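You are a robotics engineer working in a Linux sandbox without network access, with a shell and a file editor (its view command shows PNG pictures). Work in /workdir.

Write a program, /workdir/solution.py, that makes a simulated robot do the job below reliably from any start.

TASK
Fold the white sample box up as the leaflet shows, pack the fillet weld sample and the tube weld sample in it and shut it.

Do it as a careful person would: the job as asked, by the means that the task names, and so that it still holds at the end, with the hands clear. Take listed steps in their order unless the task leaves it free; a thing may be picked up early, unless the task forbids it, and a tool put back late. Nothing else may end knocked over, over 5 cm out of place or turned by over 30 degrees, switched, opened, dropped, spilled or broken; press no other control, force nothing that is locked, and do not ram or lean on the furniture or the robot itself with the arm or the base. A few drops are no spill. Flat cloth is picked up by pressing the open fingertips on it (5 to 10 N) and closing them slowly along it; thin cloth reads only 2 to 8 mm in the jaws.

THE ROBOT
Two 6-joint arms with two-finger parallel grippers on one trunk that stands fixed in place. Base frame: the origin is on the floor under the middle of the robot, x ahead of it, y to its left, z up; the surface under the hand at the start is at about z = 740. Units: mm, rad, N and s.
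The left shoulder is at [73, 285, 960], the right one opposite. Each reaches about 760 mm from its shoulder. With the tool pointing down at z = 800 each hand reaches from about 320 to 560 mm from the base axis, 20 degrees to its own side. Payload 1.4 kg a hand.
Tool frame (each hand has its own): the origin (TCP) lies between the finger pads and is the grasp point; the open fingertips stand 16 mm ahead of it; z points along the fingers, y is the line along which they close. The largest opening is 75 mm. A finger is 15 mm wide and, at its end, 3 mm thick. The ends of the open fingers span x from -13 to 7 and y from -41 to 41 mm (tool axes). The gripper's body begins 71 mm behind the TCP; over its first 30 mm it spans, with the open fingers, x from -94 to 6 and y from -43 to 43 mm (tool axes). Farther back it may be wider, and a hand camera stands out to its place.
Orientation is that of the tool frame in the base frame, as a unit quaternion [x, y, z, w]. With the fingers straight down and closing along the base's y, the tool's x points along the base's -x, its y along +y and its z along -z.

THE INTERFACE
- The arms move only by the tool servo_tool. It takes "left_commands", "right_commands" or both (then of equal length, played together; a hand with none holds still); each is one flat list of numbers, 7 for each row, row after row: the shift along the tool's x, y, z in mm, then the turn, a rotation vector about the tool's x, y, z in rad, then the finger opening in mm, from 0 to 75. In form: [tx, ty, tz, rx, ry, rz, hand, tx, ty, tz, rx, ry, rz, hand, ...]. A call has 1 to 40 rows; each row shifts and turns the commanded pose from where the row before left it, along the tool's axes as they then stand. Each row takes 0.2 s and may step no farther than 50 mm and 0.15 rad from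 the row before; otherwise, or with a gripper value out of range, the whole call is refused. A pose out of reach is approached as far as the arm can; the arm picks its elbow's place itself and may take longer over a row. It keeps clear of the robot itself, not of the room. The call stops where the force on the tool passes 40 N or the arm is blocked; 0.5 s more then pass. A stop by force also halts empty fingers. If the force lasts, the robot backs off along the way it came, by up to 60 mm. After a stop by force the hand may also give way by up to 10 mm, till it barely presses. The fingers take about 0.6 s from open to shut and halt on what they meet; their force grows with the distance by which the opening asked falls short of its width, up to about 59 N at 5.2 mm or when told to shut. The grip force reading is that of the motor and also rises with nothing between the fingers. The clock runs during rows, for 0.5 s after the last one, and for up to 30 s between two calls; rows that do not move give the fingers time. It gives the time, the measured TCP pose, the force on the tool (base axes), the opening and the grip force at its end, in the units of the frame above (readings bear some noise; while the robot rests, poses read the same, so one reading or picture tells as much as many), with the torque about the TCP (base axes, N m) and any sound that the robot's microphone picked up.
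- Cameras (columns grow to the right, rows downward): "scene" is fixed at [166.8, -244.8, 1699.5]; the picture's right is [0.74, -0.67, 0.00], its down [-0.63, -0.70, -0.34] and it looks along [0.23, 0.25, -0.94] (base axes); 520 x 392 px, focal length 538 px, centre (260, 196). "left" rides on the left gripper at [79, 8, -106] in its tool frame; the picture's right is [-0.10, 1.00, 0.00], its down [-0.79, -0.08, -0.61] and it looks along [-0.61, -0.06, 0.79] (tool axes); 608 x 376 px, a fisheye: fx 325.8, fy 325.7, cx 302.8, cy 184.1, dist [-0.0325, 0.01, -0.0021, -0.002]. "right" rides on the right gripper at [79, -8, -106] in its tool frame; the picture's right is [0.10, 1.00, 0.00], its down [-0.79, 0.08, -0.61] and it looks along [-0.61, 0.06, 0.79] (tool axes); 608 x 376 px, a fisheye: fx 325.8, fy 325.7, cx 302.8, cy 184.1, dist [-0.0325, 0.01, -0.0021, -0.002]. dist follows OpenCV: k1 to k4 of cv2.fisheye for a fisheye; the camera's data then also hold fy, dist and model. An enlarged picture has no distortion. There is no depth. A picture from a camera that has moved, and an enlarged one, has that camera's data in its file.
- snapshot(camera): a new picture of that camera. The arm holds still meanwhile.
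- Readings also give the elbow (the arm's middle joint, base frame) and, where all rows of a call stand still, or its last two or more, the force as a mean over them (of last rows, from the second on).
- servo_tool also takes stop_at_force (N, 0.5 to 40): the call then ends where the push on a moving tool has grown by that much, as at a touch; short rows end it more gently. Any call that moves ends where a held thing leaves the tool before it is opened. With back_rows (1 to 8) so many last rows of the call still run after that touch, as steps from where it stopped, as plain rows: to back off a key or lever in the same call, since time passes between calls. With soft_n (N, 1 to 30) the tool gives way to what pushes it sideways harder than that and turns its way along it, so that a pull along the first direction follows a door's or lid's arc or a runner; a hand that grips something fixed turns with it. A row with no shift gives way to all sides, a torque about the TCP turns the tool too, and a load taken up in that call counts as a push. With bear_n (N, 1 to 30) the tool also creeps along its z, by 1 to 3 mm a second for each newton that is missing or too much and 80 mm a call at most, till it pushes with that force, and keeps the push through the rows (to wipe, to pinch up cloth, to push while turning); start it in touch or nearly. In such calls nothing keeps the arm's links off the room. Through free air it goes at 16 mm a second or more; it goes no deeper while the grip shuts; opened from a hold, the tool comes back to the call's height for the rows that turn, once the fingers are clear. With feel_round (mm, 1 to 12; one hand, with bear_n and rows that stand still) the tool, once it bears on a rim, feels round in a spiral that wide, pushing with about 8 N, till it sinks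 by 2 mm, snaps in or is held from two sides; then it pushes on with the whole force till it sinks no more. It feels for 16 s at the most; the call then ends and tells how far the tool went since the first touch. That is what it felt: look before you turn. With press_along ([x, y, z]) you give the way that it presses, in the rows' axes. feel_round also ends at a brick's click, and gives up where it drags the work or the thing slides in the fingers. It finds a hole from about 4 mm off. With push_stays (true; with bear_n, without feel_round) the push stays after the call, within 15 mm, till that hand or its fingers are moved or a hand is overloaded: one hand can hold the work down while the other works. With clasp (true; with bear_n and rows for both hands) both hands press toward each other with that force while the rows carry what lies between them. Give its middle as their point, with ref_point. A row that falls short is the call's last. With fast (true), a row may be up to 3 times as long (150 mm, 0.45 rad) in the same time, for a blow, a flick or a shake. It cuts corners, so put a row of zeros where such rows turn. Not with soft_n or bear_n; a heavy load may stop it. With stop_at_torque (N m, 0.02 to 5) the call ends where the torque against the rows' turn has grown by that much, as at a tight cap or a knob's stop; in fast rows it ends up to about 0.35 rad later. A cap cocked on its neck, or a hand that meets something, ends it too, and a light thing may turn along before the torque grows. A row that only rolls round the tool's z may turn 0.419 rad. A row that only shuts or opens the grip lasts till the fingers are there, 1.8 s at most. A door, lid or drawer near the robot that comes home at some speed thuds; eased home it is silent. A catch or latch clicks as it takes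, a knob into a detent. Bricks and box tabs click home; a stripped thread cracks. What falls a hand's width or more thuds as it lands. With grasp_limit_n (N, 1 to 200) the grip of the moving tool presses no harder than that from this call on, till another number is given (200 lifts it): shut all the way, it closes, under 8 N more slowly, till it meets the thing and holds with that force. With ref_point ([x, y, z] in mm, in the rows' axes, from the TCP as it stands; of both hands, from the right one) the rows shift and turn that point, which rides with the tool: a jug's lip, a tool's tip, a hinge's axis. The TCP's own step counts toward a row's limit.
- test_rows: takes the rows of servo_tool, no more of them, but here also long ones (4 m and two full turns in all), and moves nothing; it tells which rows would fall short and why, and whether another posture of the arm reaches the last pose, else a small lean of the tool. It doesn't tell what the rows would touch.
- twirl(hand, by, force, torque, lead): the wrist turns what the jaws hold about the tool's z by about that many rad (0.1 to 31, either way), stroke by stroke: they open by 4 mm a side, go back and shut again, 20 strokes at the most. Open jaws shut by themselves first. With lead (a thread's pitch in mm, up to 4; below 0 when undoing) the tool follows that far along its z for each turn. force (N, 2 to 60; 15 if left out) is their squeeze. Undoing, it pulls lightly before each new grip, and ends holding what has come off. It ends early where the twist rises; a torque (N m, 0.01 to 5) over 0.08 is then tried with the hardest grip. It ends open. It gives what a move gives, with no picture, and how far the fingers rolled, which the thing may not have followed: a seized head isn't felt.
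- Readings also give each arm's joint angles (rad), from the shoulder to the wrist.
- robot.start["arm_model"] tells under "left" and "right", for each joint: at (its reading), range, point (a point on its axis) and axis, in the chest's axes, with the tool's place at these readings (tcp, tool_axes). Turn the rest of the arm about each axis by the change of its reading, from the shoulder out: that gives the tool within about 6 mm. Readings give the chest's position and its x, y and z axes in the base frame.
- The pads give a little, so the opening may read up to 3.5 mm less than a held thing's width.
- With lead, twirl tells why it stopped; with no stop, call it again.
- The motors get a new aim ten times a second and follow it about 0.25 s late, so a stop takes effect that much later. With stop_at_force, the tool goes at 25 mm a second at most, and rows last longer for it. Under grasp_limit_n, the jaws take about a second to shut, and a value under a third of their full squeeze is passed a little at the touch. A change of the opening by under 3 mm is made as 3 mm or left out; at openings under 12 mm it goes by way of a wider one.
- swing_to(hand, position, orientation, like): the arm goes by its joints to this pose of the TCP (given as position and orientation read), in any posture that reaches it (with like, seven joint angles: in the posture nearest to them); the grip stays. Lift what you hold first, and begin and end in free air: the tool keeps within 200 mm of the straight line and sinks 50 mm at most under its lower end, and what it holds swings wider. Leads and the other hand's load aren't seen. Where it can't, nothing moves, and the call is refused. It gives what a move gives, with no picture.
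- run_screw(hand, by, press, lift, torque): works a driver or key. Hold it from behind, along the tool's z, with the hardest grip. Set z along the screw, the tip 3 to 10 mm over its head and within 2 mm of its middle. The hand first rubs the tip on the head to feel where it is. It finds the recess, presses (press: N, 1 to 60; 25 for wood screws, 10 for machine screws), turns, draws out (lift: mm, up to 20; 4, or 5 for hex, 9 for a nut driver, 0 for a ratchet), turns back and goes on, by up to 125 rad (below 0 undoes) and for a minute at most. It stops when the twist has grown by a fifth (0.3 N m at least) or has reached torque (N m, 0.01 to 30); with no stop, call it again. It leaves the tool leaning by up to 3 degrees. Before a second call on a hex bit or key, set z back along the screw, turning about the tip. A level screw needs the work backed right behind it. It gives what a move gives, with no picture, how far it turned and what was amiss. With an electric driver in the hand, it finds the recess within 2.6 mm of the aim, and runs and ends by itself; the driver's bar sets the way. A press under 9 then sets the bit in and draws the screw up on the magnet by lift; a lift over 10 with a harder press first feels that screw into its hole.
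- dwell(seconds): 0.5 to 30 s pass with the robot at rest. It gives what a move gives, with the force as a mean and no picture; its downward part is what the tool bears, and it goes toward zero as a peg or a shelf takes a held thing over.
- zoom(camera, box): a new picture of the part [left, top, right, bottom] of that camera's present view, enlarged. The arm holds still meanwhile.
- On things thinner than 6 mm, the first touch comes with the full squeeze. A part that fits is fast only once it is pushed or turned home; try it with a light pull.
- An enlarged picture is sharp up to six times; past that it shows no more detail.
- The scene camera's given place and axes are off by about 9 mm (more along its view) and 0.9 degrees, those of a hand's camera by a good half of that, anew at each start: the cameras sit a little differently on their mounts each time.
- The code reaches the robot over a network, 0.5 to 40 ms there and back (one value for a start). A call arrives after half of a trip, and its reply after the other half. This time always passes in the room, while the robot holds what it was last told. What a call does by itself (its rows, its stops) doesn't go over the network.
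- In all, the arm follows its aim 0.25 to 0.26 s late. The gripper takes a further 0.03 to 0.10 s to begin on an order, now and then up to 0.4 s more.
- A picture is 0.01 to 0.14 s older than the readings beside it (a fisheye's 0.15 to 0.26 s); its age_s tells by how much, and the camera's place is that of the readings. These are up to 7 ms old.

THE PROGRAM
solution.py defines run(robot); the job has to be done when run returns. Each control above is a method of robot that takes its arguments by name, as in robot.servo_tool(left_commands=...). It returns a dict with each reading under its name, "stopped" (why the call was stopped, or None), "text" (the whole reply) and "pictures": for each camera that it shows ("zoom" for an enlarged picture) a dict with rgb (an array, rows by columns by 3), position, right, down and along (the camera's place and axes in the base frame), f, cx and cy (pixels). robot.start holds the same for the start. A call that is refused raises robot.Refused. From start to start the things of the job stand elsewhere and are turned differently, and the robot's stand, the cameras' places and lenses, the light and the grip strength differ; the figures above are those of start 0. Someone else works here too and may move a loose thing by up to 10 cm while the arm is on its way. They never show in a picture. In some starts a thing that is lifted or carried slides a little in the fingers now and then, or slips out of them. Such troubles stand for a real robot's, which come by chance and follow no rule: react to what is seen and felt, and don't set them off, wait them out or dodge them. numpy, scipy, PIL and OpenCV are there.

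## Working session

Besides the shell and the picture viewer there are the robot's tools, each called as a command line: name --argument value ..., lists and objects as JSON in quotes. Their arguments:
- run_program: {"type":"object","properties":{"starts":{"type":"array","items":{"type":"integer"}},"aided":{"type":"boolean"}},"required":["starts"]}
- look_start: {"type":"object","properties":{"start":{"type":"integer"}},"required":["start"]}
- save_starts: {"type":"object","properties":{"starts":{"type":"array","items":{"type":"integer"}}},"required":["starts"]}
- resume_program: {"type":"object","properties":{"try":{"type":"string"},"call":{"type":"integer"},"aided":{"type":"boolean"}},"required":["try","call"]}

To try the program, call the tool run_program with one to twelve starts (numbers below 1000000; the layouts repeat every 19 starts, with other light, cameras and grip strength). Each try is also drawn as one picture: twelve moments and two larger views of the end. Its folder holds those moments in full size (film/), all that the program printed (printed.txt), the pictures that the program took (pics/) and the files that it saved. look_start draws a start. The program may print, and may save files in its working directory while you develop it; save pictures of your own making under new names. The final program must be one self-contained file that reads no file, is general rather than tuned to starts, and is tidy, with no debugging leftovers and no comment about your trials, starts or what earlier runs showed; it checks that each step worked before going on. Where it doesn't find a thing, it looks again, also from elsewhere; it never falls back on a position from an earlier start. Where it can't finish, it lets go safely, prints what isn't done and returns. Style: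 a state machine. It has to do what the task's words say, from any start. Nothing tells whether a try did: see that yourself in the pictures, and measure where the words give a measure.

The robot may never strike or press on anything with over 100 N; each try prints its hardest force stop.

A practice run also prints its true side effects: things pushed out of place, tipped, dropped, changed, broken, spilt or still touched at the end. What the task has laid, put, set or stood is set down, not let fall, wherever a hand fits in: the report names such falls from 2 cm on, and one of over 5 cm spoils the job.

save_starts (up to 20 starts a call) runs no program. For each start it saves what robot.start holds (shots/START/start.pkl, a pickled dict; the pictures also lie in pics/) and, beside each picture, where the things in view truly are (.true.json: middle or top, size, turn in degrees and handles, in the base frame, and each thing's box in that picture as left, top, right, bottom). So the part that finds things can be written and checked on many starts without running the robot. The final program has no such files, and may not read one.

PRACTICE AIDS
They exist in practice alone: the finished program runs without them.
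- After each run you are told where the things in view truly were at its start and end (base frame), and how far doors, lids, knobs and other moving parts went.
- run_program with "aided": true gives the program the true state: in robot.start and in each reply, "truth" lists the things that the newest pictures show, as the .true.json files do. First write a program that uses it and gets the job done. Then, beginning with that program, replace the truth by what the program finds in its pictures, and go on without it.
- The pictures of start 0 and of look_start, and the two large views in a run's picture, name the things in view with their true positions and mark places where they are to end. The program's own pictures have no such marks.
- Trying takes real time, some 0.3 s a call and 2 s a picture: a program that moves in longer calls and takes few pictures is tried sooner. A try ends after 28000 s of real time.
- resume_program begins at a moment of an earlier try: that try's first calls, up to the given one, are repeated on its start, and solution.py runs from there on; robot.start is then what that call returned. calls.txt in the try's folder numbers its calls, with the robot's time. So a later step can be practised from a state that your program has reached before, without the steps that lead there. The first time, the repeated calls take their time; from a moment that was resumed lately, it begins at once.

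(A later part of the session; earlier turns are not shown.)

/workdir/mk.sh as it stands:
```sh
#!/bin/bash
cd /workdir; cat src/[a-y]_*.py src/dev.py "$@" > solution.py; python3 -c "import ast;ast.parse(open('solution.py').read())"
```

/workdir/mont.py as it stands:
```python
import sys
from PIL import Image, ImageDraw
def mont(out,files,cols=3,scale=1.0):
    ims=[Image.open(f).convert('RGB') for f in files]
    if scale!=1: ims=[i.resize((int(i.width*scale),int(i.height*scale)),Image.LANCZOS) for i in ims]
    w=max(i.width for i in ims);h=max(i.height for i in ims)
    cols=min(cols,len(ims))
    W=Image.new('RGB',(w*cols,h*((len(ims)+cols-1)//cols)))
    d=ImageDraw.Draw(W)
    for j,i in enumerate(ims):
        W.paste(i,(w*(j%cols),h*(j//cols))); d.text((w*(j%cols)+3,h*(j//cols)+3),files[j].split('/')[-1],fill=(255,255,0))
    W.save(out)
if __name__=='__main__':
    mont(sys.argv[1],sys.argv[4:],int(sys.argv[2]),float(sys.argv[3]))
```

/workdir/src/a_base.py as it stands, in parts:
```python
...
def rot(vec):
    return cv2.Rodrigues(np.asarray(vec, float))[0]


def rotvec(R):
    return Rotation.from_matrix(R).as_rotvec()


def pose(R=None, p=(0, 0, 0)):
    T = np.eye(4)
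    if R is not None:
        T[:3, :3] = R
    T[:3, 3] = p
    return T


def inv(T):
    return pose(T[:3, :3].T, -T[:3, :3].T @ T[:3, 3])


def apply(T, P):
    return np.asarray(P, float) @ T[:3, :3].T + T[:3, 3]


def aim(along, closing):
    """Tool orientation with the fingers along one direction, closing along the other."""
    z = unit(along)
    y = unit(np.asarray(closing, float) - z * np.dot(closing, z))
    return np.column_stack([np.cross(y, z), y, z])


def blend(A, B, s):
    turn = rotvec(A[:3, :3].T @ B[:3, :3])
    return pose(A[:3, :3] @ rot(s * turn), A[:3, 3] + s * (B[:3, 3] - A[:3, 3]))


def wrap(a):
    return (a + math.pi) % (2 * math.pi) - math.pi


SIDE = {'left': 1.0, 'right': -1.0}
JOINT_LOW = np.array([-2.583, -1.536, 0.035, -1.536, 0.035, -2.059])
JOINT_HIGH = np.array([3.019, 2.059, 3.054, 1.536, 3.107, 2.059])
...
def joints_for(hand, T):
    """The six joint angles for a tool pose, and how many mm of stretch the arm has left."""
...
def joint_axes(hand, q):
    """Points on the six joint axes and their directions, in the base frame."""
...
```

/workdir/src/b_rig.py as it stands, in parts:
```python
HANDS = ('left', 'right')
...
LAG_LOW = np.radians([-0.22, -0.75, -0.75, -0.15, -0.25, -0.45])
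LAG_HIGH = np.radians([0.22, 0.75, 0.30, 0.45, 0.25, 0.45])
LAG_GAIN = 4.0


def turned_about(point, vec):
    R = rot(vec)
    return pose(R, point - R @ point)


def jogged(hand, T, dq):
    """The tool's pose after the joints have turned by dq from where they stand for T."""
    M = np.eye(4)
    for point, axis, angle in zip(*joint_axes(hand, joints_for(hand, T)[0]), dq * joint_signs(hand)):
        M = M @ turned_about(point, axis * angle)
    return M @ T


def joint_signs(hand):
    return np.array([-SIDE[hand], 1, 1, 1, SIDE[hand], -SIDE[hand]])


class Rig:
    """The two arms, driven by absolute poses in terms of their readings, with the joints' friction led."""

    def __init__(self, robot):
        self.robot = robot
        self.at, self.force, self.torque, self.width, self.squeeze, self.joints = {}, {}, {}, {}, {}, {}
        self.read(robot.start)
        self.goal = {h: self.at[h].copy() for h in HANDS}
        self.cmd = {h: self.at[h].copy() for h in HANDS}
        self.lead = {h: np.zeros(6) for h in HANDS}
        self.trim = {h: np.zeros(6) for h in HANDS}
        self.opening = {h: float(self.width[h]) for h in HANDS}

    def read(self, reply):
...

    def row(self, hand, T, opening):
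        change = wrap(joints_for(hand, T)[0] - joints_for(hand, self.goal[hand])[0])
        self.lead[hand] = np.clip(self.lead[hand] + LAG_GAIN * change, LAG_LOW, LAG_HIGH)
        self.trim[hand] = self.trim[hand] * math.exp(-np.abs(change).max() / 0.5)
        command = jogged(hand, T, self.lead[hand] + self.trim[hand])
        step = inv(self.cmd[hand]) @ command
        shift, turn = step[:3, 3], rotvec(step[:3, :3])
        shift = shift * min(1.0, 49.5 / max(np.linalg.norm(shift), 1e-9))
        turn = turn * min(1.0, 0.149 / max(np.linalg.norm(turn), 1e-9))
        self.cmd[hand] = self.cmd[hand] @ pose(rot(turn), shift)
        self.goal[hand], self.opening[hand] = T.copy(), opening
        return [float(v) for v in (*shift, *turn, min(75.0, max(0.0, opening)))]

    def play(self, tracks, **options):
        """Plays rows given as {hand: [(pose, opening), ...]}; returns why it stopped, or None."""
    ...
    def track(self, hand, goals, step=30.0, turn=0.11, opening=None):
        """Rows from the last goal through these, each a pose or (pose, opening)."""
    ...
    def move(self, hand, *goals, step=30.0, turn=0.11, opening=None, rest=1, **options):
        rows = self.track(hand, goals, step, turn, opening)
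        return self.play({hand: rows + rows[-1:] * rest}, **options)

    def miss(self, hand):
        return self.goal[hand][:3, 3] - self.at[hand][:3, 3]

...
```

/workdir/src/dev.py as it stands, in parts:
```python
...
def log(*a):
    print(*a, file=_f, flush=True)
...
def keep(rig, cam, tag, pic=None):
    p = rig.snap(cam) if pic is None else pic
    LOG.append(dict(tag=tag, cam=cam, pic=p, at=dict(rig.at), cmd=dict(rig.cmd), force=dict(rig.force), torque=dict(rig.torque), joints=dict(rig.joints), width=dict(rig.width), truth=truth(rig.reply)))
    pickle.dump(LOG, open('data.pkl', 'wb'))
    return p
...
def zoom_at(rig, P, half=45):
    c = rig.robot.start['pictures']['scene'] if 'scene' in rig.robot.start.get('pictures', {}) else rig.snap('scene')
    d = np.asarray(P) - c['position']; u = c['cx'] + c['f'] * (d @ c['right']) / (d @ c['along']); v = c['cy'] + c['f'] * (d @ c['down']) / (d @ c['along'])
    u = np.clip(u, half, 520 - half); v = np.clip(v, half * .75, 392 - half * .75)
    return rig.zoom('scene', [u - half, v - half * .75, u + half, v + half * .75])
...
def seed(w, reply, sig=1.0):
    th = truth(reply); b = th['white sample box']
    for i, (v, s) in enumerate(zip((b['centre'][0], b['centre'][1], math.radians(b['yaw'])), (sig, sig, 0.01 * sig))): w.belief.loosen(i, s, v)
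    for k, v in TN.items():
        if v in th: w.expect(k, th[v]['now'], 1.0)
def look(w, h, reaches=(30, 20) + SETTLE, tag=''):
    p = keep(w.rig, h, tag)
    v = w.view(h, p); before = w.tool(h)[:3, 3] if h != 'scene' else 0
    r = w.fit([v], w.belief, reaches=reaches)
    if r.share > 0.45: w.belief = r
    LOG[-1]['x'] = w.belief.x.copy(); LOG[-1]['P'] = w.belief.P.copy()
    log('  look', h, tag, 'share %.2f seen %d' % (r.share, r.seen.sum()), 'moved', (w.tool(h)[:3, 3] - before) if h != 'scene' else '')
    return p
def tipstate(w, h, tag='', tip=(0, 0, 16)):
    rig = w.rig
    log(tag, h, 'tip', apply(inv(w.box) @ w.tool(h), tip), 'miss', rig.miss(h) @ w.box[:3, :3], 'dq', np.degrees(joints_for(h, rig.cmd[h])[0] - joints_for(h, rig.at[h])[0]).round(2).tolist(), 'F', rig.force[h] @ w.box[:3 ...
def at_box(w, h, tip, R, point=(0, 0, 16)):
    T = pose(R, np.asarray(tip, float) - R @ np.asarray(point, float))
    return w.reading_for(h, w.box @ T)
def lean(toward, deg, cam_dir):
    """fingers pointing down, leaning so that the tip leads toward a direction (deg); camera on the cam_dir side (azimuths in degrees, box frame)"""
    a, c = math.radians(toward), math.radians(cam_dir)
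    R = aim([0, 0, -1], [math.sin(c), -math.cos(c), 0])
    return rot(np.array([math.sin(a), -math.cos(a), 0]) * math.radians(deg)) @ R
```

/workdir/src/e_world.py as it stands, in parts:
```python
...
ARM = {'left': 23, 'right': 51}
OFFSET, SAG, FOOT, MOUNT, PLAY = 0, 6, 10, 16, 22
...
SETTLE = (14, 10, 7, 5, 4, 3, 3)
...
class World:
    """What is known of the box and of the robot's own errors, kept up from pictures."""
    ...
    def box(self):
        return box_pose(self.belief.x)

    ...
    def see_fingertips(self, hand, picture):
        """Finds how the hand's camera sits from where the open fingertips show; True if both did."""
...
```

run_program --starts '[16]' --aided true

```text
start 16: the program ran to its end; ended at 57 s after 46 calls; force stops 0; side effects: none; picture: runs/005_start16/film.png
truly, at the start (base frame, mm): white sample box middle [273.0, 34.0, 741.0], turned 1.0 degrees; fillet weld sample middle [423.0, -137.0, 749.0], turned 90.0 degrees; white sample box inside top [273.0, 35.0, 743.0], turned 1.0 degrees; tube weld sample middle [556.0, -212.0, 751.0], turned 86.0 degrees; white sample box back wall middle [271.0, 144.0, 741.0], turned to -0.0 degrees (shut 90.0, open 0.0); white sample box right side middle [379.0, 35.0, 741.0], turned to -0.0 degrees (shut 90.0, open 0.0); white sample box right back ear middle [377.0, 143.0, 741.0], turned to 0.0 degrees (shut 90.0, open 0.0); white sample box left side middle [168.0, 32.0, 741.0], turned to -0.0 degrees (shut 90.0, open 0.0); white sample box inner wall middle [276.0, -142.0, 741.0], turned to -0.0 degrees (shut 90.0, open 0.0); white sample box left back ear middle [166.0, 139.0, 741.0], turned to 0.0 degrees (shut 90.0, open 0.0); white sample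 box front wall middle [275.0, -77.0, 741.0], turned to -0.0 degrees (shut 90.0, open 0.0); white sample box right front ear middle [381.0, -72.0, 741.0], turned to -0.0 degrees (shut 90.0, open 0.0); white sample box lid middle [270.0, 250.0, 741.0], turned to 0.0 degrees (shut 90.0, open 0.0); white sample box wall top middle [276.0, -110.0, 741.0], turned to -0.0 degrees (shut 90.0, open 0.0); white sample box right lid wing middle [364.0, 255.0, 741.0], turned to 0.0 degrees (shut 90.0, open 0.0); white sample box left front ear middle [170.0, -76.0, 741.0], turned to -0.0 degrees (shut 90.0, open 0.0)
truly, at the end (base frame, mm): white sample box middle [273.0, 34.0, 742.0], turned 1.0 degrees; fillet weld sample middle [423.0, -137.0, 749.0], turned 90.0 degrees; white sample box inside top [273.0, 35.0, 743.0], turned 1.0 degrees; tube weld sample middle [556.0, -212.0, 751.0], turned 86.0 degrees; white sample box lid flap middle [268.0, 351.0, 741.0], turned to -0.0 degrees (shut 90.0, open 0.0); white sample box lid middle [270.0, 250.0, 742.0], turned to -0.0 degrees (shut 90.0, open 0.0); white sample box right lid wing middle [364.0, 255.0, 742.0], turned to 0.0 degrees (shut 90.0, open 0.0); white sample box left lid wing middle [175.0, 252.0, 742.0], turned to -0.0 degrees (shut 90.0, open 0.0); white sample box back wall middle [271.0, 144.0, 742.0], turned to 0.0 degrees (shut 90.0, open 0.0); white sample box inner wall middle [276.0, -142.0, 741.0], turned to -0.0 degrees (shut 90.0, open 0.0); white sample box right back ear middle [377.0, 143.0, 742.0], turned to 0.0 degrees (shut 90.0, open 0.0); white sample box wall top middle [276.0, -110.0, 742.0], turned to -0.0 degrees (shut 90.0, open 0.0); white sample box left back ear middle [166.0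, 139.0, 742.0], turned to 0.0 degrees (shut 90.0, open 0.0); small ball finial middle [531.0, 655.0, 760.0], turned -90.0 degrees; white sample box front wall middle [275.0, -77.0, 742.0], turned to 0.0 degrees (shut 90.0, open 0.0); white sample box right front ear middle [380.0, -72.0, 742.0], turned to -0.0 degrees (shut 90.0, open 0.0)
truly, parts that move: white sample box back wall turns from 90 (shut) to 0 (open) degrees: -0 at the start, -0 to -0 on the way, 0 at the end; white sample box right side turns from 90 (shut) to 0 (open) degrees: -0 at the start, -0 to -0 on the way, 0 at the end; white sample box right back ear turns from 90 (shut) to 0 (open) degrees: 0 at the start, 0 to 0 on the way, 0 at the end; white sample box left side turns from 90 (shut) to 0 (open) degrees: -0 at the start, -0 to -0 on the way, -0 at the end; white sample box inner wall turns from 90 (shut) to 0 (open) degrees: -0 at the start, -0 to -0 on the way, -0 at the end; white sample box left back ear turns from 90 (shut) to 0 (open) degrees: 0 at the start, 0 to 0 on the way, 0 at the end; white sample box front wall turns from 90 (shut) to 0 (open) degrees: -0 at the start, -0 to -0 on the way, 0 at the end; white sample box right front ear turns from 90 (shut) to 0 (open) degrees: -0 at the start, -0 to -0 on the way, -0 at the end
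```

```bash
cd /workdir; cat $(ls -d runs/*|tail -1)/log.txt
```

```text
pose left tip [ 39.2  -0.5 129.8] miss [0.8 0.5 0.2] dq [0.14, 0.84, -0.93, 0.59, 0.15, 0.27] F [-2.6  4.1 -1. ]  |  box=[273.0, 34.0, 741.0] 1.0 tilt 0
  look left  share 0.91 seen 342 moved [ -3.3 -13.4   0.2]
tips True [-0.6 -3.2  1.8]
pose left tip [58.2 60.2 49.1] miss [ 1.8 -0.3  0.9] dq [-0.22, 0.85, -0.16, 0.11, 0.03, 0.53] F [0.3 0.2 0.9]  |  box=[273.0, 34.0, 741.0] 1.0 tilt 0
  look left  share 0.94 seen 300 moved [-1.4 -0.2  0.9]
pose left tip [129.    0.2  41.3] miss [ 1.  -0.2 -1.3] dq [0.33, 1.26, -1.43, 0.75, 0.14, 0.38] F [-4.4  3.6 -0.5]  |  box=[273.0, 34.0, 741.0] 1.0 tilt 0
  look left  share 0.93 seen 267 moved [-0.5  2.9 -3.7]
settled left tip [47.7 -2.5 15.9] miss [ 2.   2.3 -0.8] dq [0.14, 0.27, -0.84, 0.58, -0.39, 0.23] F [-0.7  1.7 -0.6]  |  box=[273.0, 34.0, 741.0] 1.0 tilt 0
  look left  share 0.95 seen 264 moved [ 0.4 -0.  -0.3]
down 8 left tip [47.8 -3.3  8.5] miss [ 1.9  3.1 -0.5] dq [0.2, 0.47, 0.01, 0.07, -0.23, 0.44] F [-1.2  1.6  1. ]  |  box=[273.0, 34.0, 741.0] 1.0 tilt 0
down 4 left tip [47.9 -3.2  5.2] miss [ 1.9  2.9 -1.1] dq [0.22, 0.71, 0.05, 0.23, -0.19, 0.46] F [ 0.6 -0.6  0.7]  |  box=[273.0, 34.0, 741.0] 1.0 tilt 0
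down 0 left tip [47.8 -2.8  3.7] miss [ 2.   2.6 -3.6] dq [0.24, 1.09, 0.02, -0.12, -0.16, 0.48] F [0.7 0.8 3.1]  |  box=[273.0, 34.0, 741.0] 1.0 tilt 0
  look left  share 0.94 seen 254 moved [-0.1  0.2  0.1]
seen left tip [47.6 -2.7  3.9] miss [ 2.   2.6 -3.6] dq [0.24, 1.09, 0.02, -0.12, -0.16, 0.48] F [0.7 0.8 3.1]  |  box=[273.0, 34.0, 741.0] 1.0 tilt 0
down -4 left tip [47.5 -2.9  3.9] miss [ 2.2  2.7 -7.9] dq [0.21, 1.68, 0.08, -0.73, -0.13, 0.48] F [-1.1  1.6  5. ]  |  box=[273.0, 34.0, 741.0] 1.0 tilt 0
down -8 left tip [47.8 -2.6  3.8] miss [  2.    2.4 -11.8] dq [0.26, 2.21, 0.15, -1.34, -0.11, 0.42] F [-0.9  2.   7. ]  |  box=[273.0, 34.0, 741.0] 1.0 tilt 0
down -16 left tip [47.2 -3.   3.5] miss [  2.3   2.9 -19.7] dq [0.23, 2.87, 0.95, -3.21, 0.15, 0.51] F [-2.6  3.7 10.9]  |  box=[273.0, 34.0, 741.0] 1.0 tilt 0
down -24 left tip [47.  -3.1  3.4] miss [  2.4   3.1 -27.6] dq [0.38, 3.62, 1.57, -4.93, 0.65, 0.68] F [-2.5  3.2 15.2]  |  box=[273.0, 34.0, 741.0] 1.0 tilt 0
  look left  share 0.94 seen 253 moved [0.6 0.3 0.3]
seen left tip [47.6 -2.9  3.7] miss [  2.4   3.1 -27.6] dq [0.38, 3.62, 1.57, -4.93, 0.65, 0.68] F [-2.5  3.2 15.2]  |  box=[273.0, 34.0, 741.0] 1.0 tilt 0
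up left tip [47.5 -3.2 29.6] miss [2.2 3.  0.5] dq [0.43, -1.14, -0.69, 0.61, 0.51, 0.43] F [ 0.   1.2 -1.4]  |  box=[273.0, 34.0, 742.0] 1.0 tilt 0
pose right tip [ 41.   -0.4 130.8] miss [-1.   0.3 -0.8] dq [0.28, 0.5, -0.14, -0.03, 0.05, -0.31] F [-3.7 -5.2 -0.8]  |  box=[273.0, 34.0, 742.0] 1.0 tilt 0
  look right  share 0.96 seen 356 moved [ 1.2  6.2 -6.8]
tips True [-2.4 -0.8  6.5]
pose right tip [ 58.9 -59.2  51.5] miss [ 1.  -0.7 -1.5] dq [-0.32, -0.68, 0.5, -0.51, -0.03, 0.71] F [ 3.7  2.  -1. ]  |  box=[273.0, 34.0, 742.0] 1.0 tilt 0
  look right  share 0.97 seen 276 moved [-0.7  0.9  1.4]
pose right tip [133.4   5.2  47.6] miss [-3.2 -4.9 -7.4] dq [-0.23, 0.86, 0.86, -0.01, 0.12, 0.23] F [-0.1  1.7  0.6]  |  box=[273.0, 34.0, 742.0] 1.0 tilt 0
  look right  share 0.95 seen 261 moved [-1.  -1.2 -1. ]
settled right tip [49.2  3.2 17.6] miss [ 0.7 -2.9 -2.5] dq [-0.03, 0.79, -0.62, 0.61, -0.32, -0.21] F [-1.3 -1.2  1.2]  |  box=[273.0, 34.0, 742.0] 1.0 tilt 0
  look right  share 0.96 seen 252 moved [ 1.4 -0.4  0. ]
down 8 right tip [47.7  2.3  9.6] miss [ 2.1 -2.1 -1.5] dq [0.32, 0.56, 0.37, -0.34, -0.12, -0.08] F [-1.8 -0.6  0.8]  |  box=[273.0, 34.0, 742.0] 1.0 tilt 0
down 4 right tip [46.9  2.4  6.2] miss [ 2.8 -2.2 -2.2] dq [0.23, 0.56, 0.54, -0.67, -0.1, -0.04] F [ 0.1 -0.5  0.6]  |  box=[273.0, 34.0, 742.0] 1.0 tilt 0
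down 0 right tip [46.8  2.3  4.1] miss [ 2.9 -2.1 -4.1] dq [0.2, 0.73, 0.7, -1.07, -0.16, -0.06] F [-1.1 -2.   2. ]  |  box=[273.0, 34.0, 741.0] 1.0 tilt 0
  look right  share 0.95 seen 241 moved [ 0.6 -0.9  0.3]
seen right tip [47.3  1.4  4.4] miss [ 2.9 -2.1 -4.1] dq [0.2, 0.73, 0.7, -1.07, -0.16, -0.06] F [-1.1 -2.   2. ]  |  box=[273.0, 34.0, 741.0] 1.0 tilt 0
down -4 right tip [47.2  1.5  4.3] miss [ 2.5 -1.5 -8.3] dq [0.32, 1.2, 0.84, -1.75, -0.17, -0.24] F [ 0.2 -1.3  4.7]  |  box=[273.0, 34.0, 741.0] 1.0 tilt 0
down -8 right tip [47.2  1.5  4.1] miss [  2.5  -1.5 -12.1] dq [0.31, 1.64, 0.95, -2.3, -0.15, -0.23] F [-1.  -2.5  7.2]  |  box=[273.0, 34.0, 741.0] 1.0 tilt 0
down -16 right tip [47.   1.5  3.9] miss [  2.7  -1.5 -19.9] dq [0.3, 2.51, 1.23, -3.51, -0.03, -0.18] F [-1.8 -3.2  9.5]  |  box=[273.0, 34.0, 741.0] 1.0 tilt 0
down -24 right tip [47.   1.5  3.6] miss [  2.7  -1.4 -27.6] dq [0.32, 3.54, 1.18, -4.4, 0.08, -0.11] F [-2.  -3.7 11.8]  |  box=[273.0, 34.0, 741.0] 1.0 tilt 0
  look right  share 0.95 seen 241 moved [ 0.6 -0.4  0.8]
seen right tip [47.4  1.3  4.3] miss [  2.7  -1.4 -27.6] dq [0.32, 3.54, 1.18, -4.4, 0.08, -0.11] F [-2.  -3.7 11.8]  |  box=[273.0, 34.0, 741.0] 1.0 tilt 0
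up right tip [48.2  2.5 31.2] miss [ 1.6 -2.2 -1.1] dq [0.29, -0.81, -0.81, 0.55, 0.16, -0.08] F [-1.4 -1.4 -1.1]  |  box=[273.0, 34.0, 742.0] 1.0 tilt 0
```

```bash
cd /workdir; sed -i 's/return np.array(\[-SIDE\[hand\], 1, 1, 1, SIDE\[hand\], -SIDE\[hand\]\])/return np.array([-SIDE[hand], 1, 1, 1, -SIDE[hand], -SIDE[hand]])/' src/b_rig.py
cat >> src/dev.py <<'E'
def calibrate(w):
    rig = w.rig
    park = {'left': pose(aim([0,0,-1],[0,1,0]), [300, 350, 950]), 'right': pose(aim([0,0,-1],[0,1,0]), [300, -300, 950])}
    rig.play({h: rig.track(h, [park[h]]) for h in HANDS})
    keep(rig, 'scene', 'scene')
    for h in HANDS:
        s = SIDE[h]
        for i, (p, cd) in enumerate([((40, 0, 130), 180 - 40 * s), ((30, 60 * s, 50), 180 - 90 * s), ((60, 0, 50), 180)]):
            rig.move(h, at_box(w, h, p, lean(0, 0, cd)), rest=3, opening=75 if i == 0 else 0)
            pic = look(w, h, (40, 30, 20) + SETTLE)
            if i == 0: log('tips', w.see_fingertips(h, pic), w.belief.x[ARM[h] + MOUNT:ARM[h] + MOUNT + 3])
        rig.move(h, at_box(w, h, (50, 0, 150), lean(0, 0, 180)), park[h])
    return park
def reach(w, h, T, tag=''):
    q, slack = joints_for(h, T)
    log('  reach', tag, h, np.degrees(q).round(), 'slack %.0f' % slack, 'LIMIT' if (q < JOINT_LOW).any() or (q > JOINT_HIGH).any() else '')
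E
cat > exp3.py <<'E'


def run(robot):
    rig = Rig(robot); w = World(rig); seed(w, robot.start)
    park = calibrate(w)
    Rh = lean(90, 25, 200)
    rig.move('right', at_box(w, 'right', (-10, -45, 40), Rh), opening=0); look(w, 'right')
    rig.move('right', at_box(w, 'right', (-10, -45, -17), Rh), step=8); tipstate(w, 'right', 'hold')
    R = lean(180, 20, 90); h = 'left'
    sgn = np.sign(R[0, 1]); pt = (-1.5, sgn * 20, 16)
    T = at_box(w, h, (145, 30, 25), R, pt); reach(w, h, T)
    rig.move(h, at_box(w, h, (145, 30, 100), R, pt), T, opening=40, rest=3); look(w, h); tipstate(w, h, 'hover', pt)
    for p in ((145, 30, 0), (145, 30, -3), (135, 30, -3), (128, 30, -3), (120, 30, -3)):
        rig.move(h, at_box(w, h, p, R, pt), step=4); tipstate(w, h, str(p), pt)
    keep(rig, h, ''); keep(rig, 'scene', 'z', zoom_at(rig, apply(w.box, [80, 0, 30]), 70))
    for a in (5, 10, 15, 20, 30, 45, 60, 75, 90, 0):
        if a == 0:
            rig.move(h, at_box(w, h, (130, 30, 45), R, pt), step=5, opening=75); tipstate(w, h, 'back', pt); break
        r = math.radians(a)
        rig.move(h, at_box(w, h, (76.5 + 43 * math.cos(r), 30, 43 * math.sin(r)), R, pt), step=3); tipstate(w, h, 'a=%d' % a, pt)
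        if a in (20, 60, 90): keep(rig, h, ''); keep(rig, 'scene', 'z', zoom_at(rig, apply(w.box, [80, 0, 30]), 70))
    rig.move(h, at_box(w, h, (150, 30, 100), R, pt), step=10); keep(rig, 'scene', 'z', zoom_at(rig, apply(w.box, [80, 0, 30]), 70)); tipstate(w, h, 'off', pt)
    rig.read(robot.dwell(seconds=10)); tipstate(w, h, 'later', pt)
E
./mk.sh exp3.py
cat > last.sh <<'E'
#!/bin/bash
# usage: last.sh [grep pattern for pics] [cols] [scale] [n last]
cd /workdir; R=$(ls -d runs/*|tail -1); cat $R/log.txt | cut -c1-${W:-260}; tail -5 $R/printed.txt
[ -n "$1" ] && python3 mont.py tmp/a.png ${2:-3} ${3:-0.85} $(ls $R/pics/*.png | grep -E "$1" | tail -${4:-9})
E
chmod +x last.sh
```

```text
(no output)
```

run_program --starts '[16]' --aided true

```text
start 16: the program ran to its end; ended at 73 s after 47 calls; force stops 0; side effects: sample box is still touched; picture: runs/006_start16/film.png
truly, at the start (base frame, mm): white sample box middle [273.0, 34.0, 741.0], turned 1.0 degrees; fillet weld sample middle [423.0, -137.0, 749.0], turned 90.0 degrees; white sample box inside top [273.0, 35.0, 743.0], turned 1.0 degrees; tube weld sample middle [556.0, -212.0, 751.0], turned 86.0 degrees; white sample box back wall middle [271.0, 144.0, 741.0], turned to -0.0 degrees (shut 90.0, open 0.0); white sample box right side middle [379.0, 35.0, 741.0], turned to -0.0 degrees (shut 90.0, open 0.0); white sample box right back ear middle [377.0, 143.0, 741.0], turned to 0.0 degrees (shut 90.0, open 0.0); white sample box left side middle [168.0, 32.0, 741.0], turned to -0.0 degrees (shut 90.0, open 0.0); white sample box inner wall middle [276.0, -142.0, 741.0], turned to -0.0 degrees (shut 90.0, open 0.0); white sample box left back ear middle [166.0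, 139.0, 741.0], turned to 0.0 degrees (shut 90.0, open 0.0); white sample box front wall middle [275.0, -77.0, 741.0], turned to -0.0 degrees (shut 90.0, open 0.0); white sample box right front ear middle [381.0, -72.0, 741.0], turned to -0.0 degrees (shut 90.0, open 0.0); white sample box lid middle [270.0, 250.0, 741.0], turned to 0.0 degrees (shut 90.0, open 0.0); white sample box wall top middle [276.0, -110.0, 741.0], turned to -0.0 degrees (shut 90.0, open 0.0); white sample box right lid wing middle [364.0, 255.0, 741.0], turned to 0.0 degrees (shut 90.0, open 0.0); white sample box left front ear middle [170.0, -76.0, 741.0], turned to -0.0 degrees (shut 90.0, open 0.0)
truly, at the end (base frame, mm): white sample box middle [273.0, 40.0, 741.0], turned 1.0 degrees; fillet weld sample middle [423.0, -137.0, 749.0], turned 90.0 degrees; white sample box inside top [273.0, 42.0, 743.0], turned 1.0 degrees; tube weld sample middle [556.0, -212.0, 751.0], turned 86.0 degrees; white sample box front wall middle [275.0, -71.0, 742.0], turned to 0.0 degrees (shut 90.0, open 0.0); white sample box wall top middle [275.0, -103.0, 742.0], turned to -0.0 degrees (shut 90.0, open 0.0); white sample box left side middle [167.0, 38.0, 742.0], turned to 0.0 degrees (shut 90.0, open 0.0); white sample box left front ear middle [169.0, -69.0, 742.0], turned to 0.0 degrees (shut 90.0, open 0.0); white sample box inner wall middle [276.0, -135.0, 742.0], turned to -0.0 degrees (shut 90.0, open 0.0); white sample box right side middle [378.0, 42.0, 742.0], turned to 0.0 degrees (shut 90.0, open 0.0); white sample box right front ear middle [380.0, -66.0, 742.0], turned to 0.0 degrees (shut 90.0, open 0.0); white sample box right back ear middle [377.0, 149.0, 742.0], turned to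 0.0 degrees (shut 90.0, open 0.0); white sample box back wall middle [271.0, 151.0, 741.0], turned to 0.0 degrees (shut 90.0, open 0.0); white sample box left back ear middle [166.0, 146.0, 742.0], turned to 0.0 degrees (shut 90.0, open 0.0); white sample box right lid wing middle [364.0, 261.0, 742.0], turned to 0.0 degrees (shut 90.0, open 0.0); white sample box lid middle [269.0, 256.0, 741.0], turned to -0.0 degrees (shut 90.0, open 0.0)
truly, parts that move: white sample box back wall turns from 90 (shut) to 0 (open) degrees: -0 at the start, -0 to -0 on the way, 0 at the end; white sample box right side turns from 90 (shut) to 0 (open) degrees: -0 at the start, -0 to -0 on the way, 0 at the end; white sample box right back ear turns from 90 (shut) to 0 (open) degrees: 0 at the start, 0 to 0 on the way, 0 at the end; white sample box left side turns from 90 (shut) to 0 (open) degrees: -0 at the start, -0 to -0 on the way, 0 at the end; white sample box inner wall turns from 90 (shut) to 0 (open) degrees: -0 at the start, -0 to -0 on the way, -0 at the end; white sample box left back ear turns from 90 (shut) to 0 (open) degrees: 0 at the start, 0 to 0 on the way, 0 at the end; white sample box front wall turns from 90 (shut) to 0 (open) degrees: -0 at the start, -0 to -0 on the way, 0 at the end; white sample box right front ear turns from 90 (shut) to 0 (open) degrees: -0 at the start, -0 to -0 on the way, 0 at the end
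```

```bash
cd /workdir; ./last.sh "zoom|left"
```

```text
  look left  share 0.90 seen 341 moved [ -3.2 -13.6   0.1]
tips True [-0.6 -3.2  1.8]
  look left  share 0.92 seen 253 moved [-1.  -2.4  0.9]
  look left  share 0.95 seen 297 moved [-0.5  1.  -1.3]
  look right  share 0.94 seen 358 moved [ 1.5  6.1 -7.3]
tips True [-2.5 -0.7  6.7]
  look right  share 0.93 seen 302 moved [0.2 1.1 1.6]
  look right  share 0.97 seen 304 moved [-1.2  0.6  0.1]
  look right  share 0.91 seen 353 moved [ 1.6 -1.2  1.5]
hold right tip [-10.8 -42.4   4.2] miss [  0.5  -2.3 -21. ] dq [0.93, 4.17, 0.31, -3.16, 2.0, -0.06] F [-0.3 -8.7 18.8]  |  box=[273.0, 38.0, 741.0] 1.0 tilt 0
  reach  left [ 33.  71.  41.  89.  80. -56.] slack 14 LIMIT
  look left  share 0.89 seen 251 moved [ 1.4 -1.6 -0.1]
hover left tip [130.5  78.  113.8] miss [ 17.3 -43.1 -88.7] dq [4.28, 21.41, -18.21, 1.05, -1.01, -10.14] F [-5.2  4.4 -0.3]  |  box=[273.0, 39.0, 741.0] 1.0 tilt 0
(145, 30, 0) left tip [132.9  75.8  93.3] miss [ 13.5 -40.7 -92.7] dq [4.51, 21.86, -18.32, 1.11, -0.51, -9.98] F [ 0.2 -0.1  1.2]  |  box=[273.0, 39.0, 741.0] 1.0 tilt 0
(145, 30, -3) left tip [132.5  76.   89.3] miss [ 13.9 -40.8 -91.8] dq [4.52, 21.76, -18.48, 1.12, -0.44, -9.92] F [-0.1  0.2  1.4]  |  box=[273.0, 39.0, 741.0] 1.0 tilt 0
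(135, 30, -3) left tip [125.   72.5  87.9] miss [ 11.4 -37.3 -90.3] dq [4.25, 18.26, -14.54, -0.72, -1.15, -9.66] F [ 4.3 -1.7  0.4]  |  box=[273.0, 39.0, 741.0] 1.0 tilt 0
(128, 30, -3) left tip [117.3  70.4  87.6] miss [ 12.  -35.3 -90. ] dq [4.05, 17.72, -13.23, -1.5, -0.97, -9.76] F [ 3.6 -1.3 -1.1]  |  box=[273.0, 39.0, 741.0] 1.0 tilt 0
(120, 30, -3) left tip [109.9  68.7  87. ] miss [ 11.4 -33.7 -89.5] dq [3.9, 17.08, -11.78, -2.27, -1.04, -9.99] F [ 4.3 -2.  -0.3]  |  box=[273.0, 39.0, 741.0] 1.0 tilt 0
a=5 left tip [105.8  69.5  93.6] miss [ 14.6 -34.5 -89.6] dq [3.82, 17.06, -11.78, -2.14, -0.84, -9.94] F [ 0.8 -0.2 -1.3]  |  box=[273.0, 39.0, 741.0] 1.0 tilt 0
a=10 left tip [104.2  70.   95.3] miss [ 15.6 -34.8 -87.7] dq [3.8, 16.63, -11.52, -2.31, -0.84, -10.11] F [ 0.9  0.2 -0.5]  |  box=[273.0, 39.0, 741.0] 1.0 tilt 0
a=15 left tip [102.7  69.   98.1] miss [ 16.2 -33.7 -87. ] dq [3.64, 16.15, -10.84, -2.71, -0.81, -10.26] F [-0.3  0.6 -2. ]  |  box=[273.0, 39.0, 741.0] 1.0 tilt 0
a=20 left tip [101.4  69.6 102. ] miss [ 16.4 -34.4 -87.4] dq [3.69, 16.01, -10.45, -3.09, -0.84, -10.2] F [-0.  -0.1 -2.5]  |  box=[273.0, 39.0, 741.0] 1.0 tilt 0
a=30 left tip [ 99.2  68.5 108.7] miss [ 15.5 -33.3 -87.1] dq [3.67, 15.67, -9.53, -3.32, -0.78, -10.25] F [ 1.2 -1.3 -0.4]  |  box=[273.0, 39.0, 741.0] 1.0 tilt 0
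a=45 left tip [ 96.6  64.2 119. ] miss [ 11.6 -29.5 -87.9] dq [3.48, 15.13, -7.5, -4.21, -0.87, -10.45] F [ 3.4 -2.7  0.7]  |  box=[273.0, 39.0, 741.0] 1.0 tilt 0
a=60 left tip [ 87.2  61.6 125.5] miss [ 12.  -26.9 -87.5] dq [3.12, 14.48, -5.98, -5.04, -0.9, -10.66] F [ 2.5 -2.1  0. ]  |  box=[273.0, 39.0, 741.0] 1.0 tilt 0
a=75 left tip [ 75.9  60.7 129.7] miss [ 12.8 -25.9 -87.6] dq [3.02, 13.9, -4.64, -6.18, -0.76, -10.79] F [ 3.  -1.7  0.4]  |  box=[273.0, 39.0, 741.0] 1.0 tilt 0
a=90 left tip [ 63.7  57.3 130.4] miss [ 13.7 -22.6 -86.8] dq [2.58, 13.55, -3.73, -6.68, -0.64, -11.21] F [ 3.2 -1.4 -0.6]  |  box=[273.0, 39.0, 741.0] 1.0 tilt 0
back left tip [107.4  70.3 133.2] miss [ 23.8 -35.3 -87.7] dq [2.9, 20.33, -16.19, 0.25, -0.01, -11.38] F [-4.   1.  -1.2]  |  box=[273.0, 40.0, 741.0] 1.0 tilt 0
off left tip [108.5  70.3 134.8] miss [ 42.1 -35.1 -34.7] dq [1.68, 31.0, -49.22, 23.09, 0.48, -12.52] F [-2.9  1.5 -0.5]  |  box=[273.0, 40.0, 741.0] 1.0 tilt 0
later left tip [109.1  70.4 134.8] miss [ 41.6 -35.2 -34.7] dq [1.73, 30.89, -49.03, 23.0, 0.47, -12.48] F [-3.4  1.3  0.4]  |  box=[273.0, 40.0, 741.0] 1.0 tilt 0
```

View /workdir/tmp/a.png

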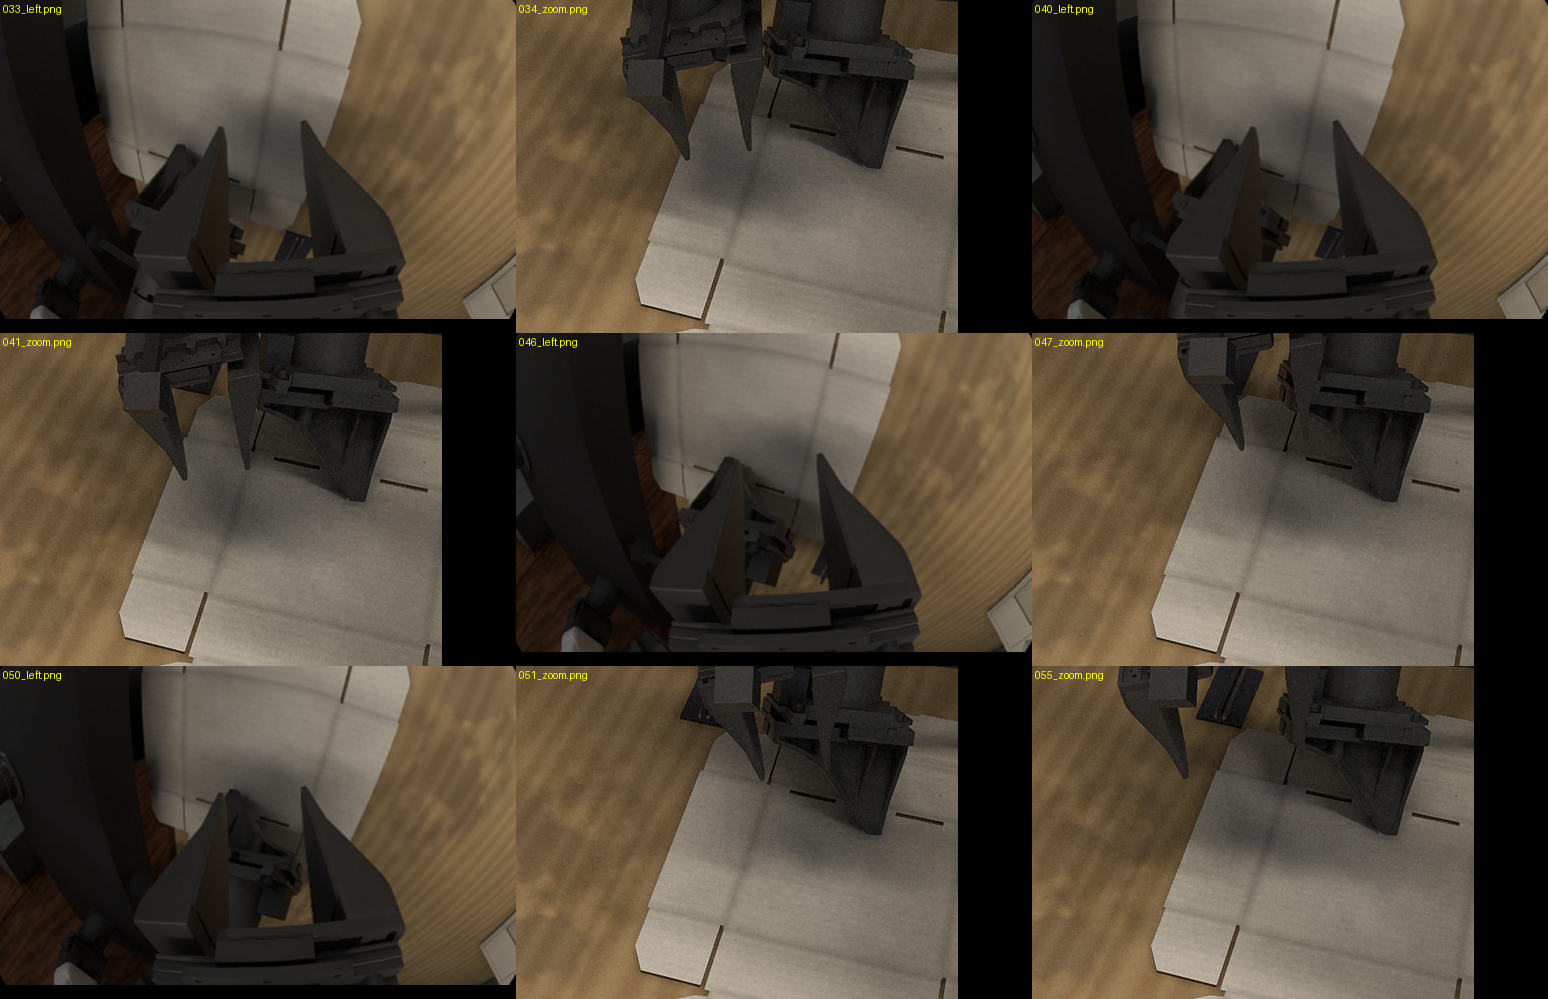

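```bash
cd /workdir; python3 - <<'E'
s=open('/workdir/src/b_rig.py').read()
s=s.replace("LAG_GAIN = 4.0\n","""LAG_GAIN = 4.0
STIFFNESS = np.array([80.0, 80.0, 80.0, 10.0, 10.0, 10.0]) * 1000  # N mm / rad
TIP = np.array([-1.5, 0.0, 16.5])
NO_PUSH = np.zeros(3)


class Trouble(Exception):
    \"\"\"A step cannot be done as planned.\"\"\"


class Way:
    \"\"\"One stop on a hand's way: tool pose, finger opening, and the force that the fingertips are to put on the world.\"\"\"

    def __init__(self, T, opening=None, push=NO_PUSH):
        self.T, self.opening, self.push = T, opening, np.asarray(push, float)
""")
s=s.replace('''class Rig:''','''def tip_jacobian(hand, T):
    points, axes = joint_axes(hand, joints_for(hand, T)[0])
    return np.cross(axes * joint_signs(hand)[:, None], apply(T, TIP) - points)


def spare_reach(hand, T):
    """How far the pose is from the arm's limits, in mm of stretch or, for a joint, in half degrees."""
    q, stretch = joints_for(hand, T)
    return min(stretch, 2 * np.degrees(np.minimum(q - JOINT_LOW, JOINT_HIGH - q)).min())


class Rig:''')
a=s.index('    def row(');b=s.index('    def miss(')
s=s[:a]+'''    def row(self, hand, way):
        change = wrap(joints_for(hand, way.T)[0] - joints_for(hand, self.goal[hand])[0])
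        self.lead[hand] = np.clip(self.lead[hand] + LAG_GAIN * change, LAG_LOW, LAG_HIGH)
        self.trim[hand] = self.trim[hand] * math.exp(-np.abs(change).max() / 0.5)
        load = tip_jacobian(hand, way.T) @ way.push / STIFFNESS
        step = inv(self.cmd[hand]) @ jogged(hand, way.T, self.lead[hand] + self.trim[hand] + load)
        shift, turn = step[:3, 3], rotvec(step[:3, :3])
        shift = shift * min(1.0, 49.5 / max(np.linalg.norm(shift), 1e-9))
        turn = turn * min(1.0, 0.149 / max(np.linalg.norm(turn), 1e-9))
        self.cmd[hand] = self.cmd[hand] @ pose(rot(turn), shift)
        self.goal[hand], self.opening[hand], self.push[hand] = way.T.copy(), way.opening, way.push
        return [float(v) for v in (*shift, *turn, min(75.0, max(0.0, way.opening)))]

    def play(self, tracks, rest=1, **options):
        """Plays rows given as {hand: [Way, ...]}; returns why it stopped, or None."""
        for h, track in tracks.items():
            if min(spare_reach(h, way.T) for way in track) < 2:
                raise Trouble(f'the {h} hand cannot reach')
        count = max(len(t) for t in tracks.values()) + rest
        for first in range(0, count, 40):
            span = range(first, min(first + 40, count))
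            commands = {h + '_commands': [v for i in span for v in self.row(h, track[min(i, len(track) - 1)])]
                        for h, track in tracks.items()}
            self.read(self.robot.servo_tool(**commands, **options))
            if self.reply['stopped']:
                for h in tracks:
                    self.goal[h], self.cmd[h] = self.at[h].copy(), self.at[h].copy()
                    self.lead[h], self.trim[h], self.push[h] = np.zeros(6), np.zeros(6), NO_PUSH
                return self.reply['stopped']
        return None

    def track(self, hand, goals, step=30.0, turn=0.11, opening=None):
        """Rows from the last goal through these, each a pose or a Way."""
        rows = []
        last = Way(self.goal[hand], self.opening[hand] if opening is None else opening, self.push[hand])
        for goal in goals:
            way = goal if isinstance(goal, Way) else Way(goal)
            way = Way(way.T, last.opening if way.opening is None else way.opening, way.push)
            shift = np.linalg.norm(way.T[:3, 3] - last.T[:3, 3])
            angle = np.linalg.norm(rotvec(last.T[:3, :3].T @ way.T[:3, :3]))
            n = max(1, math.ceil(shift / step), math.ceil(angle / turn), math.ceil(np.linalg.norm(way.push - last.push) / 3))
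            rows += [Way(blend(last.T, way.T, s), way.opening, last.push + s * (way.push - last.push))
                     for s in np.arange(1, n + 1) / n]
            last = way
        return rows

    def move(self, hand, *goals, step=30.0, turn=0.11, opening=None, rest=1, **options):
        return self.play({hand: self.track(hand, goals, step, turn, opening)}, rest, **options)

    def felt(self, hand):
        """The force that the fingertips put on the world, from how far the joints are held off their command."""
        off = wrap(joints_for(hand, self.cmd[hand])[0] - joints_for(hand, self.at[hand])[0]) - self.lead[hand]
        doubt = (LAG_HIGH - LAG_LOW) / 2
        return np.linalg.lstsq(tip_jacobian(hand, self.at[hand]) / (STIFFNESS * doubt)[:, None], off / doubt, rcond=None)[0]

'''+s[b:]
s=s.replace("        self.opening = {h: float","        self.push = {h: NO_PUSH for h in HANDS}\n        self.opening = {h: float")
open('/workdir/src/b_rig.py','w').write(s)
s=open('/workdir/src/dev.py').read()
s=s.replace("'dq', np.degrees(joints_for(h, rig.cmd[h])[0] - joints_for(h, rig.at[h])[0]).round(2).tolist(), 'F', rig.force[h] @ w.box[:3, :3]","'felt', rig.felt(h) @ w.box[:3, :3], 'F', -rig.force[h] @ w.box[:3, :3]")
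open('/workdir/src/dev.py','w').write(s)
E
cat > exp3.py <<'E'


def run(robot):
    rig = Rig(robot); w = World(rig); seed(w, robot.start)
    park = calibrate(w)
    Rh = lean(90, 25, 200)
    rig.move('right', at_box(w, 'right', (-10, -45, 40), Rh), opening=0); look(w, 'right')
    T = at_box(w, 'right', (-10, -45, 3), Rh)
    rig.move('right', T, Way(T, push=(0, 0, -12)), step=8); tipstate(w, 'right', 'hold')
    R = lean(180, 10, 100); h = 'left'
    sgn = np.sign(R[0, 1]); pt = (-1.5, sgn * 20, 16)
    T = at_box(w, h, (142, 50, 25), R, pt); reach(w, h, T)
    rig.move(h, at_box(w, h, (110, 50, 60), R, pt), T, opening=40, rest=3); look(w, h); tipstate(w, h, 'hover', pt)
    for p, f in (((142, 50, 1), (0, 0, 0)), ((142, 50, 1), (0, 0, -2)), ((135, 50, 1), (0, 0, -2)), ((135, 50, 1), (-2, 0, -2)), ((135, 50, 1), (-4, 0, -1))):
        rig.move(h, Way(at_box(w, h, p, R, pt), push=f), step=4); tipstate(w, h, str(p), pt)
    keep(rig, h, ''); keep(rig, 'scene', 'z', zoom_at(rig, apply(w.box, [80, 0, 30]), 70))
    for a in (5, 10, 15, 20, 30, 45, 60, 75, 90, 0):
        if a == 0:
            rig.move(h, at_box(w, h, (125, 50, 45), R, pt), step=5, opening=75); tipstate(w, h, 'back', pt); break
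        r = math.radians(a); rad = max(45, 58.5 - a * .3)
        rig.move(h, Way(at_box(w, h, (76.5 + rad * math.cos(r), 50, rad * math.sin(r)), R, pt), push=(-4 * max(0, 1 - a / 60), 0, 0)), step=3); tipstate(w, h, 'a=%d' % a, pt)
        if a in (20, 60, 90): keep(rig, h, ''); keep(rig, 'scene', 'z', zoom_at(rig, apply(w.box, [80, 0, 30]), 70))
    rig.move(h, at_box(w, h, (125, 70, 80), R, pt), step=10); keep(rig, 'scene', 'z', zoom_at(rig, apply(w.box, [80, 0, 30]), 70)); tipstate(w, h, 'off', pt)
    rig.read(robot.dwell(seconds=10)); tipstate(w, h, 'later', pt)
E
./mk.sh exp3.py
```

```text
(no output)
```

run_program --starts '[16]' --aided true

```text
start 16: the program ran to its end; ended at 76 s after 47 calls; force stops 0; side effects: sample box is still touched; picture: runs/007_start16/film.png
truly, at the start (base frame, mm): white sample box middle [273.0, 34.0, 741.0], turned 1.0 degrees; fillet weld sample middle [423.0, -137.0, 749.0], turned 90.0 degrees; white sample box inside top [273.0, 35.0, 743.0], turned 1.0 degrees; tube weld sample middle [556.0, -212.0, 751.0], turned 86.0 degrees; white sample box back wall middle [271.0, 144.0, 741.0], turned to -0.0 degrees (shut 90.0, open 0.0); white sample box right side middle [379.0, 35.0, 741.0], turned to -0.0 degrees (shut 90.0, open 0.0); white sample box right back ear middle [377.0, 143.0, 741.0], turned to 0.0 degrees (shut 90.0, open 0.0); white sample box left side middle [168.0, 32.0, 741.0], turned to -0.0 degrees (shut 90.0, open 0.0); white sample box inner wall middle [276.0, -142.0, 741.0], turned to -0.0 degrees (shut 90.0, open 0.0); white sample box left back ear middle [166.0, 139.0, 741.0], turned to 0.0 degrees (shut 90.0, open 0.0); white sample box front wall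 middle [275.0, -77.0, 741.0], turned to -0.0 degrees (shut 90.0, open 0.0); white sample box right front ear middle [381.0, -72.0, 741.0], turned to -0.0 degrees (shut 90.0, open 0.0); white sample box lid middle [270.0, 250.0, 741.0], turned to 0.0 degrees (shut 90.0, open 0.0); white sample box wall top middle [276.0, -110.0, 741.0], turned to -0.0 degrees (shut 90.0, open 0.0); white sample box right lid wing middle [364.0, 255.0, 741.0], turned to 0.0 degrees (shut 90.0, open 0.0); white sample box left front ear middle [170.0, -76.0, 741.0], turned to -0.0 degrees (shut 90.0, open 0.0)
truly, at the end (base frame, mm): white sample box middle [259.0, 33.0, 741.0], turned 5.0 degrees; fillet weld sample middle [423.0, -137.0, 749.0], turned 90.0 degrees; white sample box inside top [259.0, 34.0, 743.0], turned 5.0 degrees; tube weld sample middle [556.0, -212.0, 751.0], turned 86.0 degrees; white sample box front wall middle [269.0, -78.0, 742.0], turned to 0.0 degrees (shut 90.0, open 0.0); white sample box wall top middle [272.0, -110.0, 742.0], turned to 0.0 degrees (shut 90.0, open 0.0); white sample box right back ear middle [355.0, 149.0, 742.0], turned to 0.0 degrees (shut 90.0, open 0.0); white sample box left side middle [154.0, 23.0, 741.0], turned to -0.0 degrees (shut 90.0, open 0.0); white sample box right side middle [365.0, 42.0, 742.0], turned to 0.0 degrees (shut 90.0, open 0.0); white sample box left front ear middle [164.0, -84.0, 742.0], turned to 0.0 degrees (shut 90.0, open 0.0); white sample box right front ear middle [374.0, -65.0, 742.0], turned to 0.0 degrees (shut 90.0, open 0.0); white sample box inner wall middle [275.0, -142.0, 742.0], turned to 0.0 degrees (shut 90.0, open 0.0); white sample box back wall middle [250.0, 143.0, 741.0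], turned to -0.0 degrees (shut 90.0, open 0.0); white sample box right lid wing middle [334.0, 260.0, 742.0], turned to 0.0 degrees (shut 90.0, open 0.0); white sample box left back ear middle [145.0, 131.0, 742.0], turned to 0.0 degrees (shut 90.0, open 0.0); white sample box lid middle [240.0, 248.0, 741.0], turned to 0.0 degrees (shut 90.0, open 0.0)
truly, parts that move: white sample box back wall turns from 90 (shut) to 0 (open) degrees: -0 at the start, -0 to -0 on the way, -0 at the end; white sample box right side turns from 90 (shut) to 0 (open) degrees: -0 at the start, -0 to -0 on the way, 0 at the end; white sample box right back ear turns from 90 (shut) to 0 (open) degrees: 0 at the start, 0 to 0 on the way, 0 at the end; white sample box left side turns from 90 (shut) to 0 (open) degrees: -0 at the start, -0 to -0 on the way, -0 at the end; white sample box inner wall turns from 90 (shut) to 0 (open) degrees: -0 at the start, -0 to -0 on the way, 0 at the end; white sample box left back ear turns from 90 (shut) to 0 (open) degrees: 0 at the start, 0 to 0 on the way, 0 at the end; white sample box front wall turns from 90 (shut) to 0 (open) degrees: -0 at the start, -0 to -0 on the way, 0 at the end; white sample box right front ear turns from 90 (shut) to 0 (open) degrees: -0 at the start, -0 to -0 on the way, 0 at the end
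```

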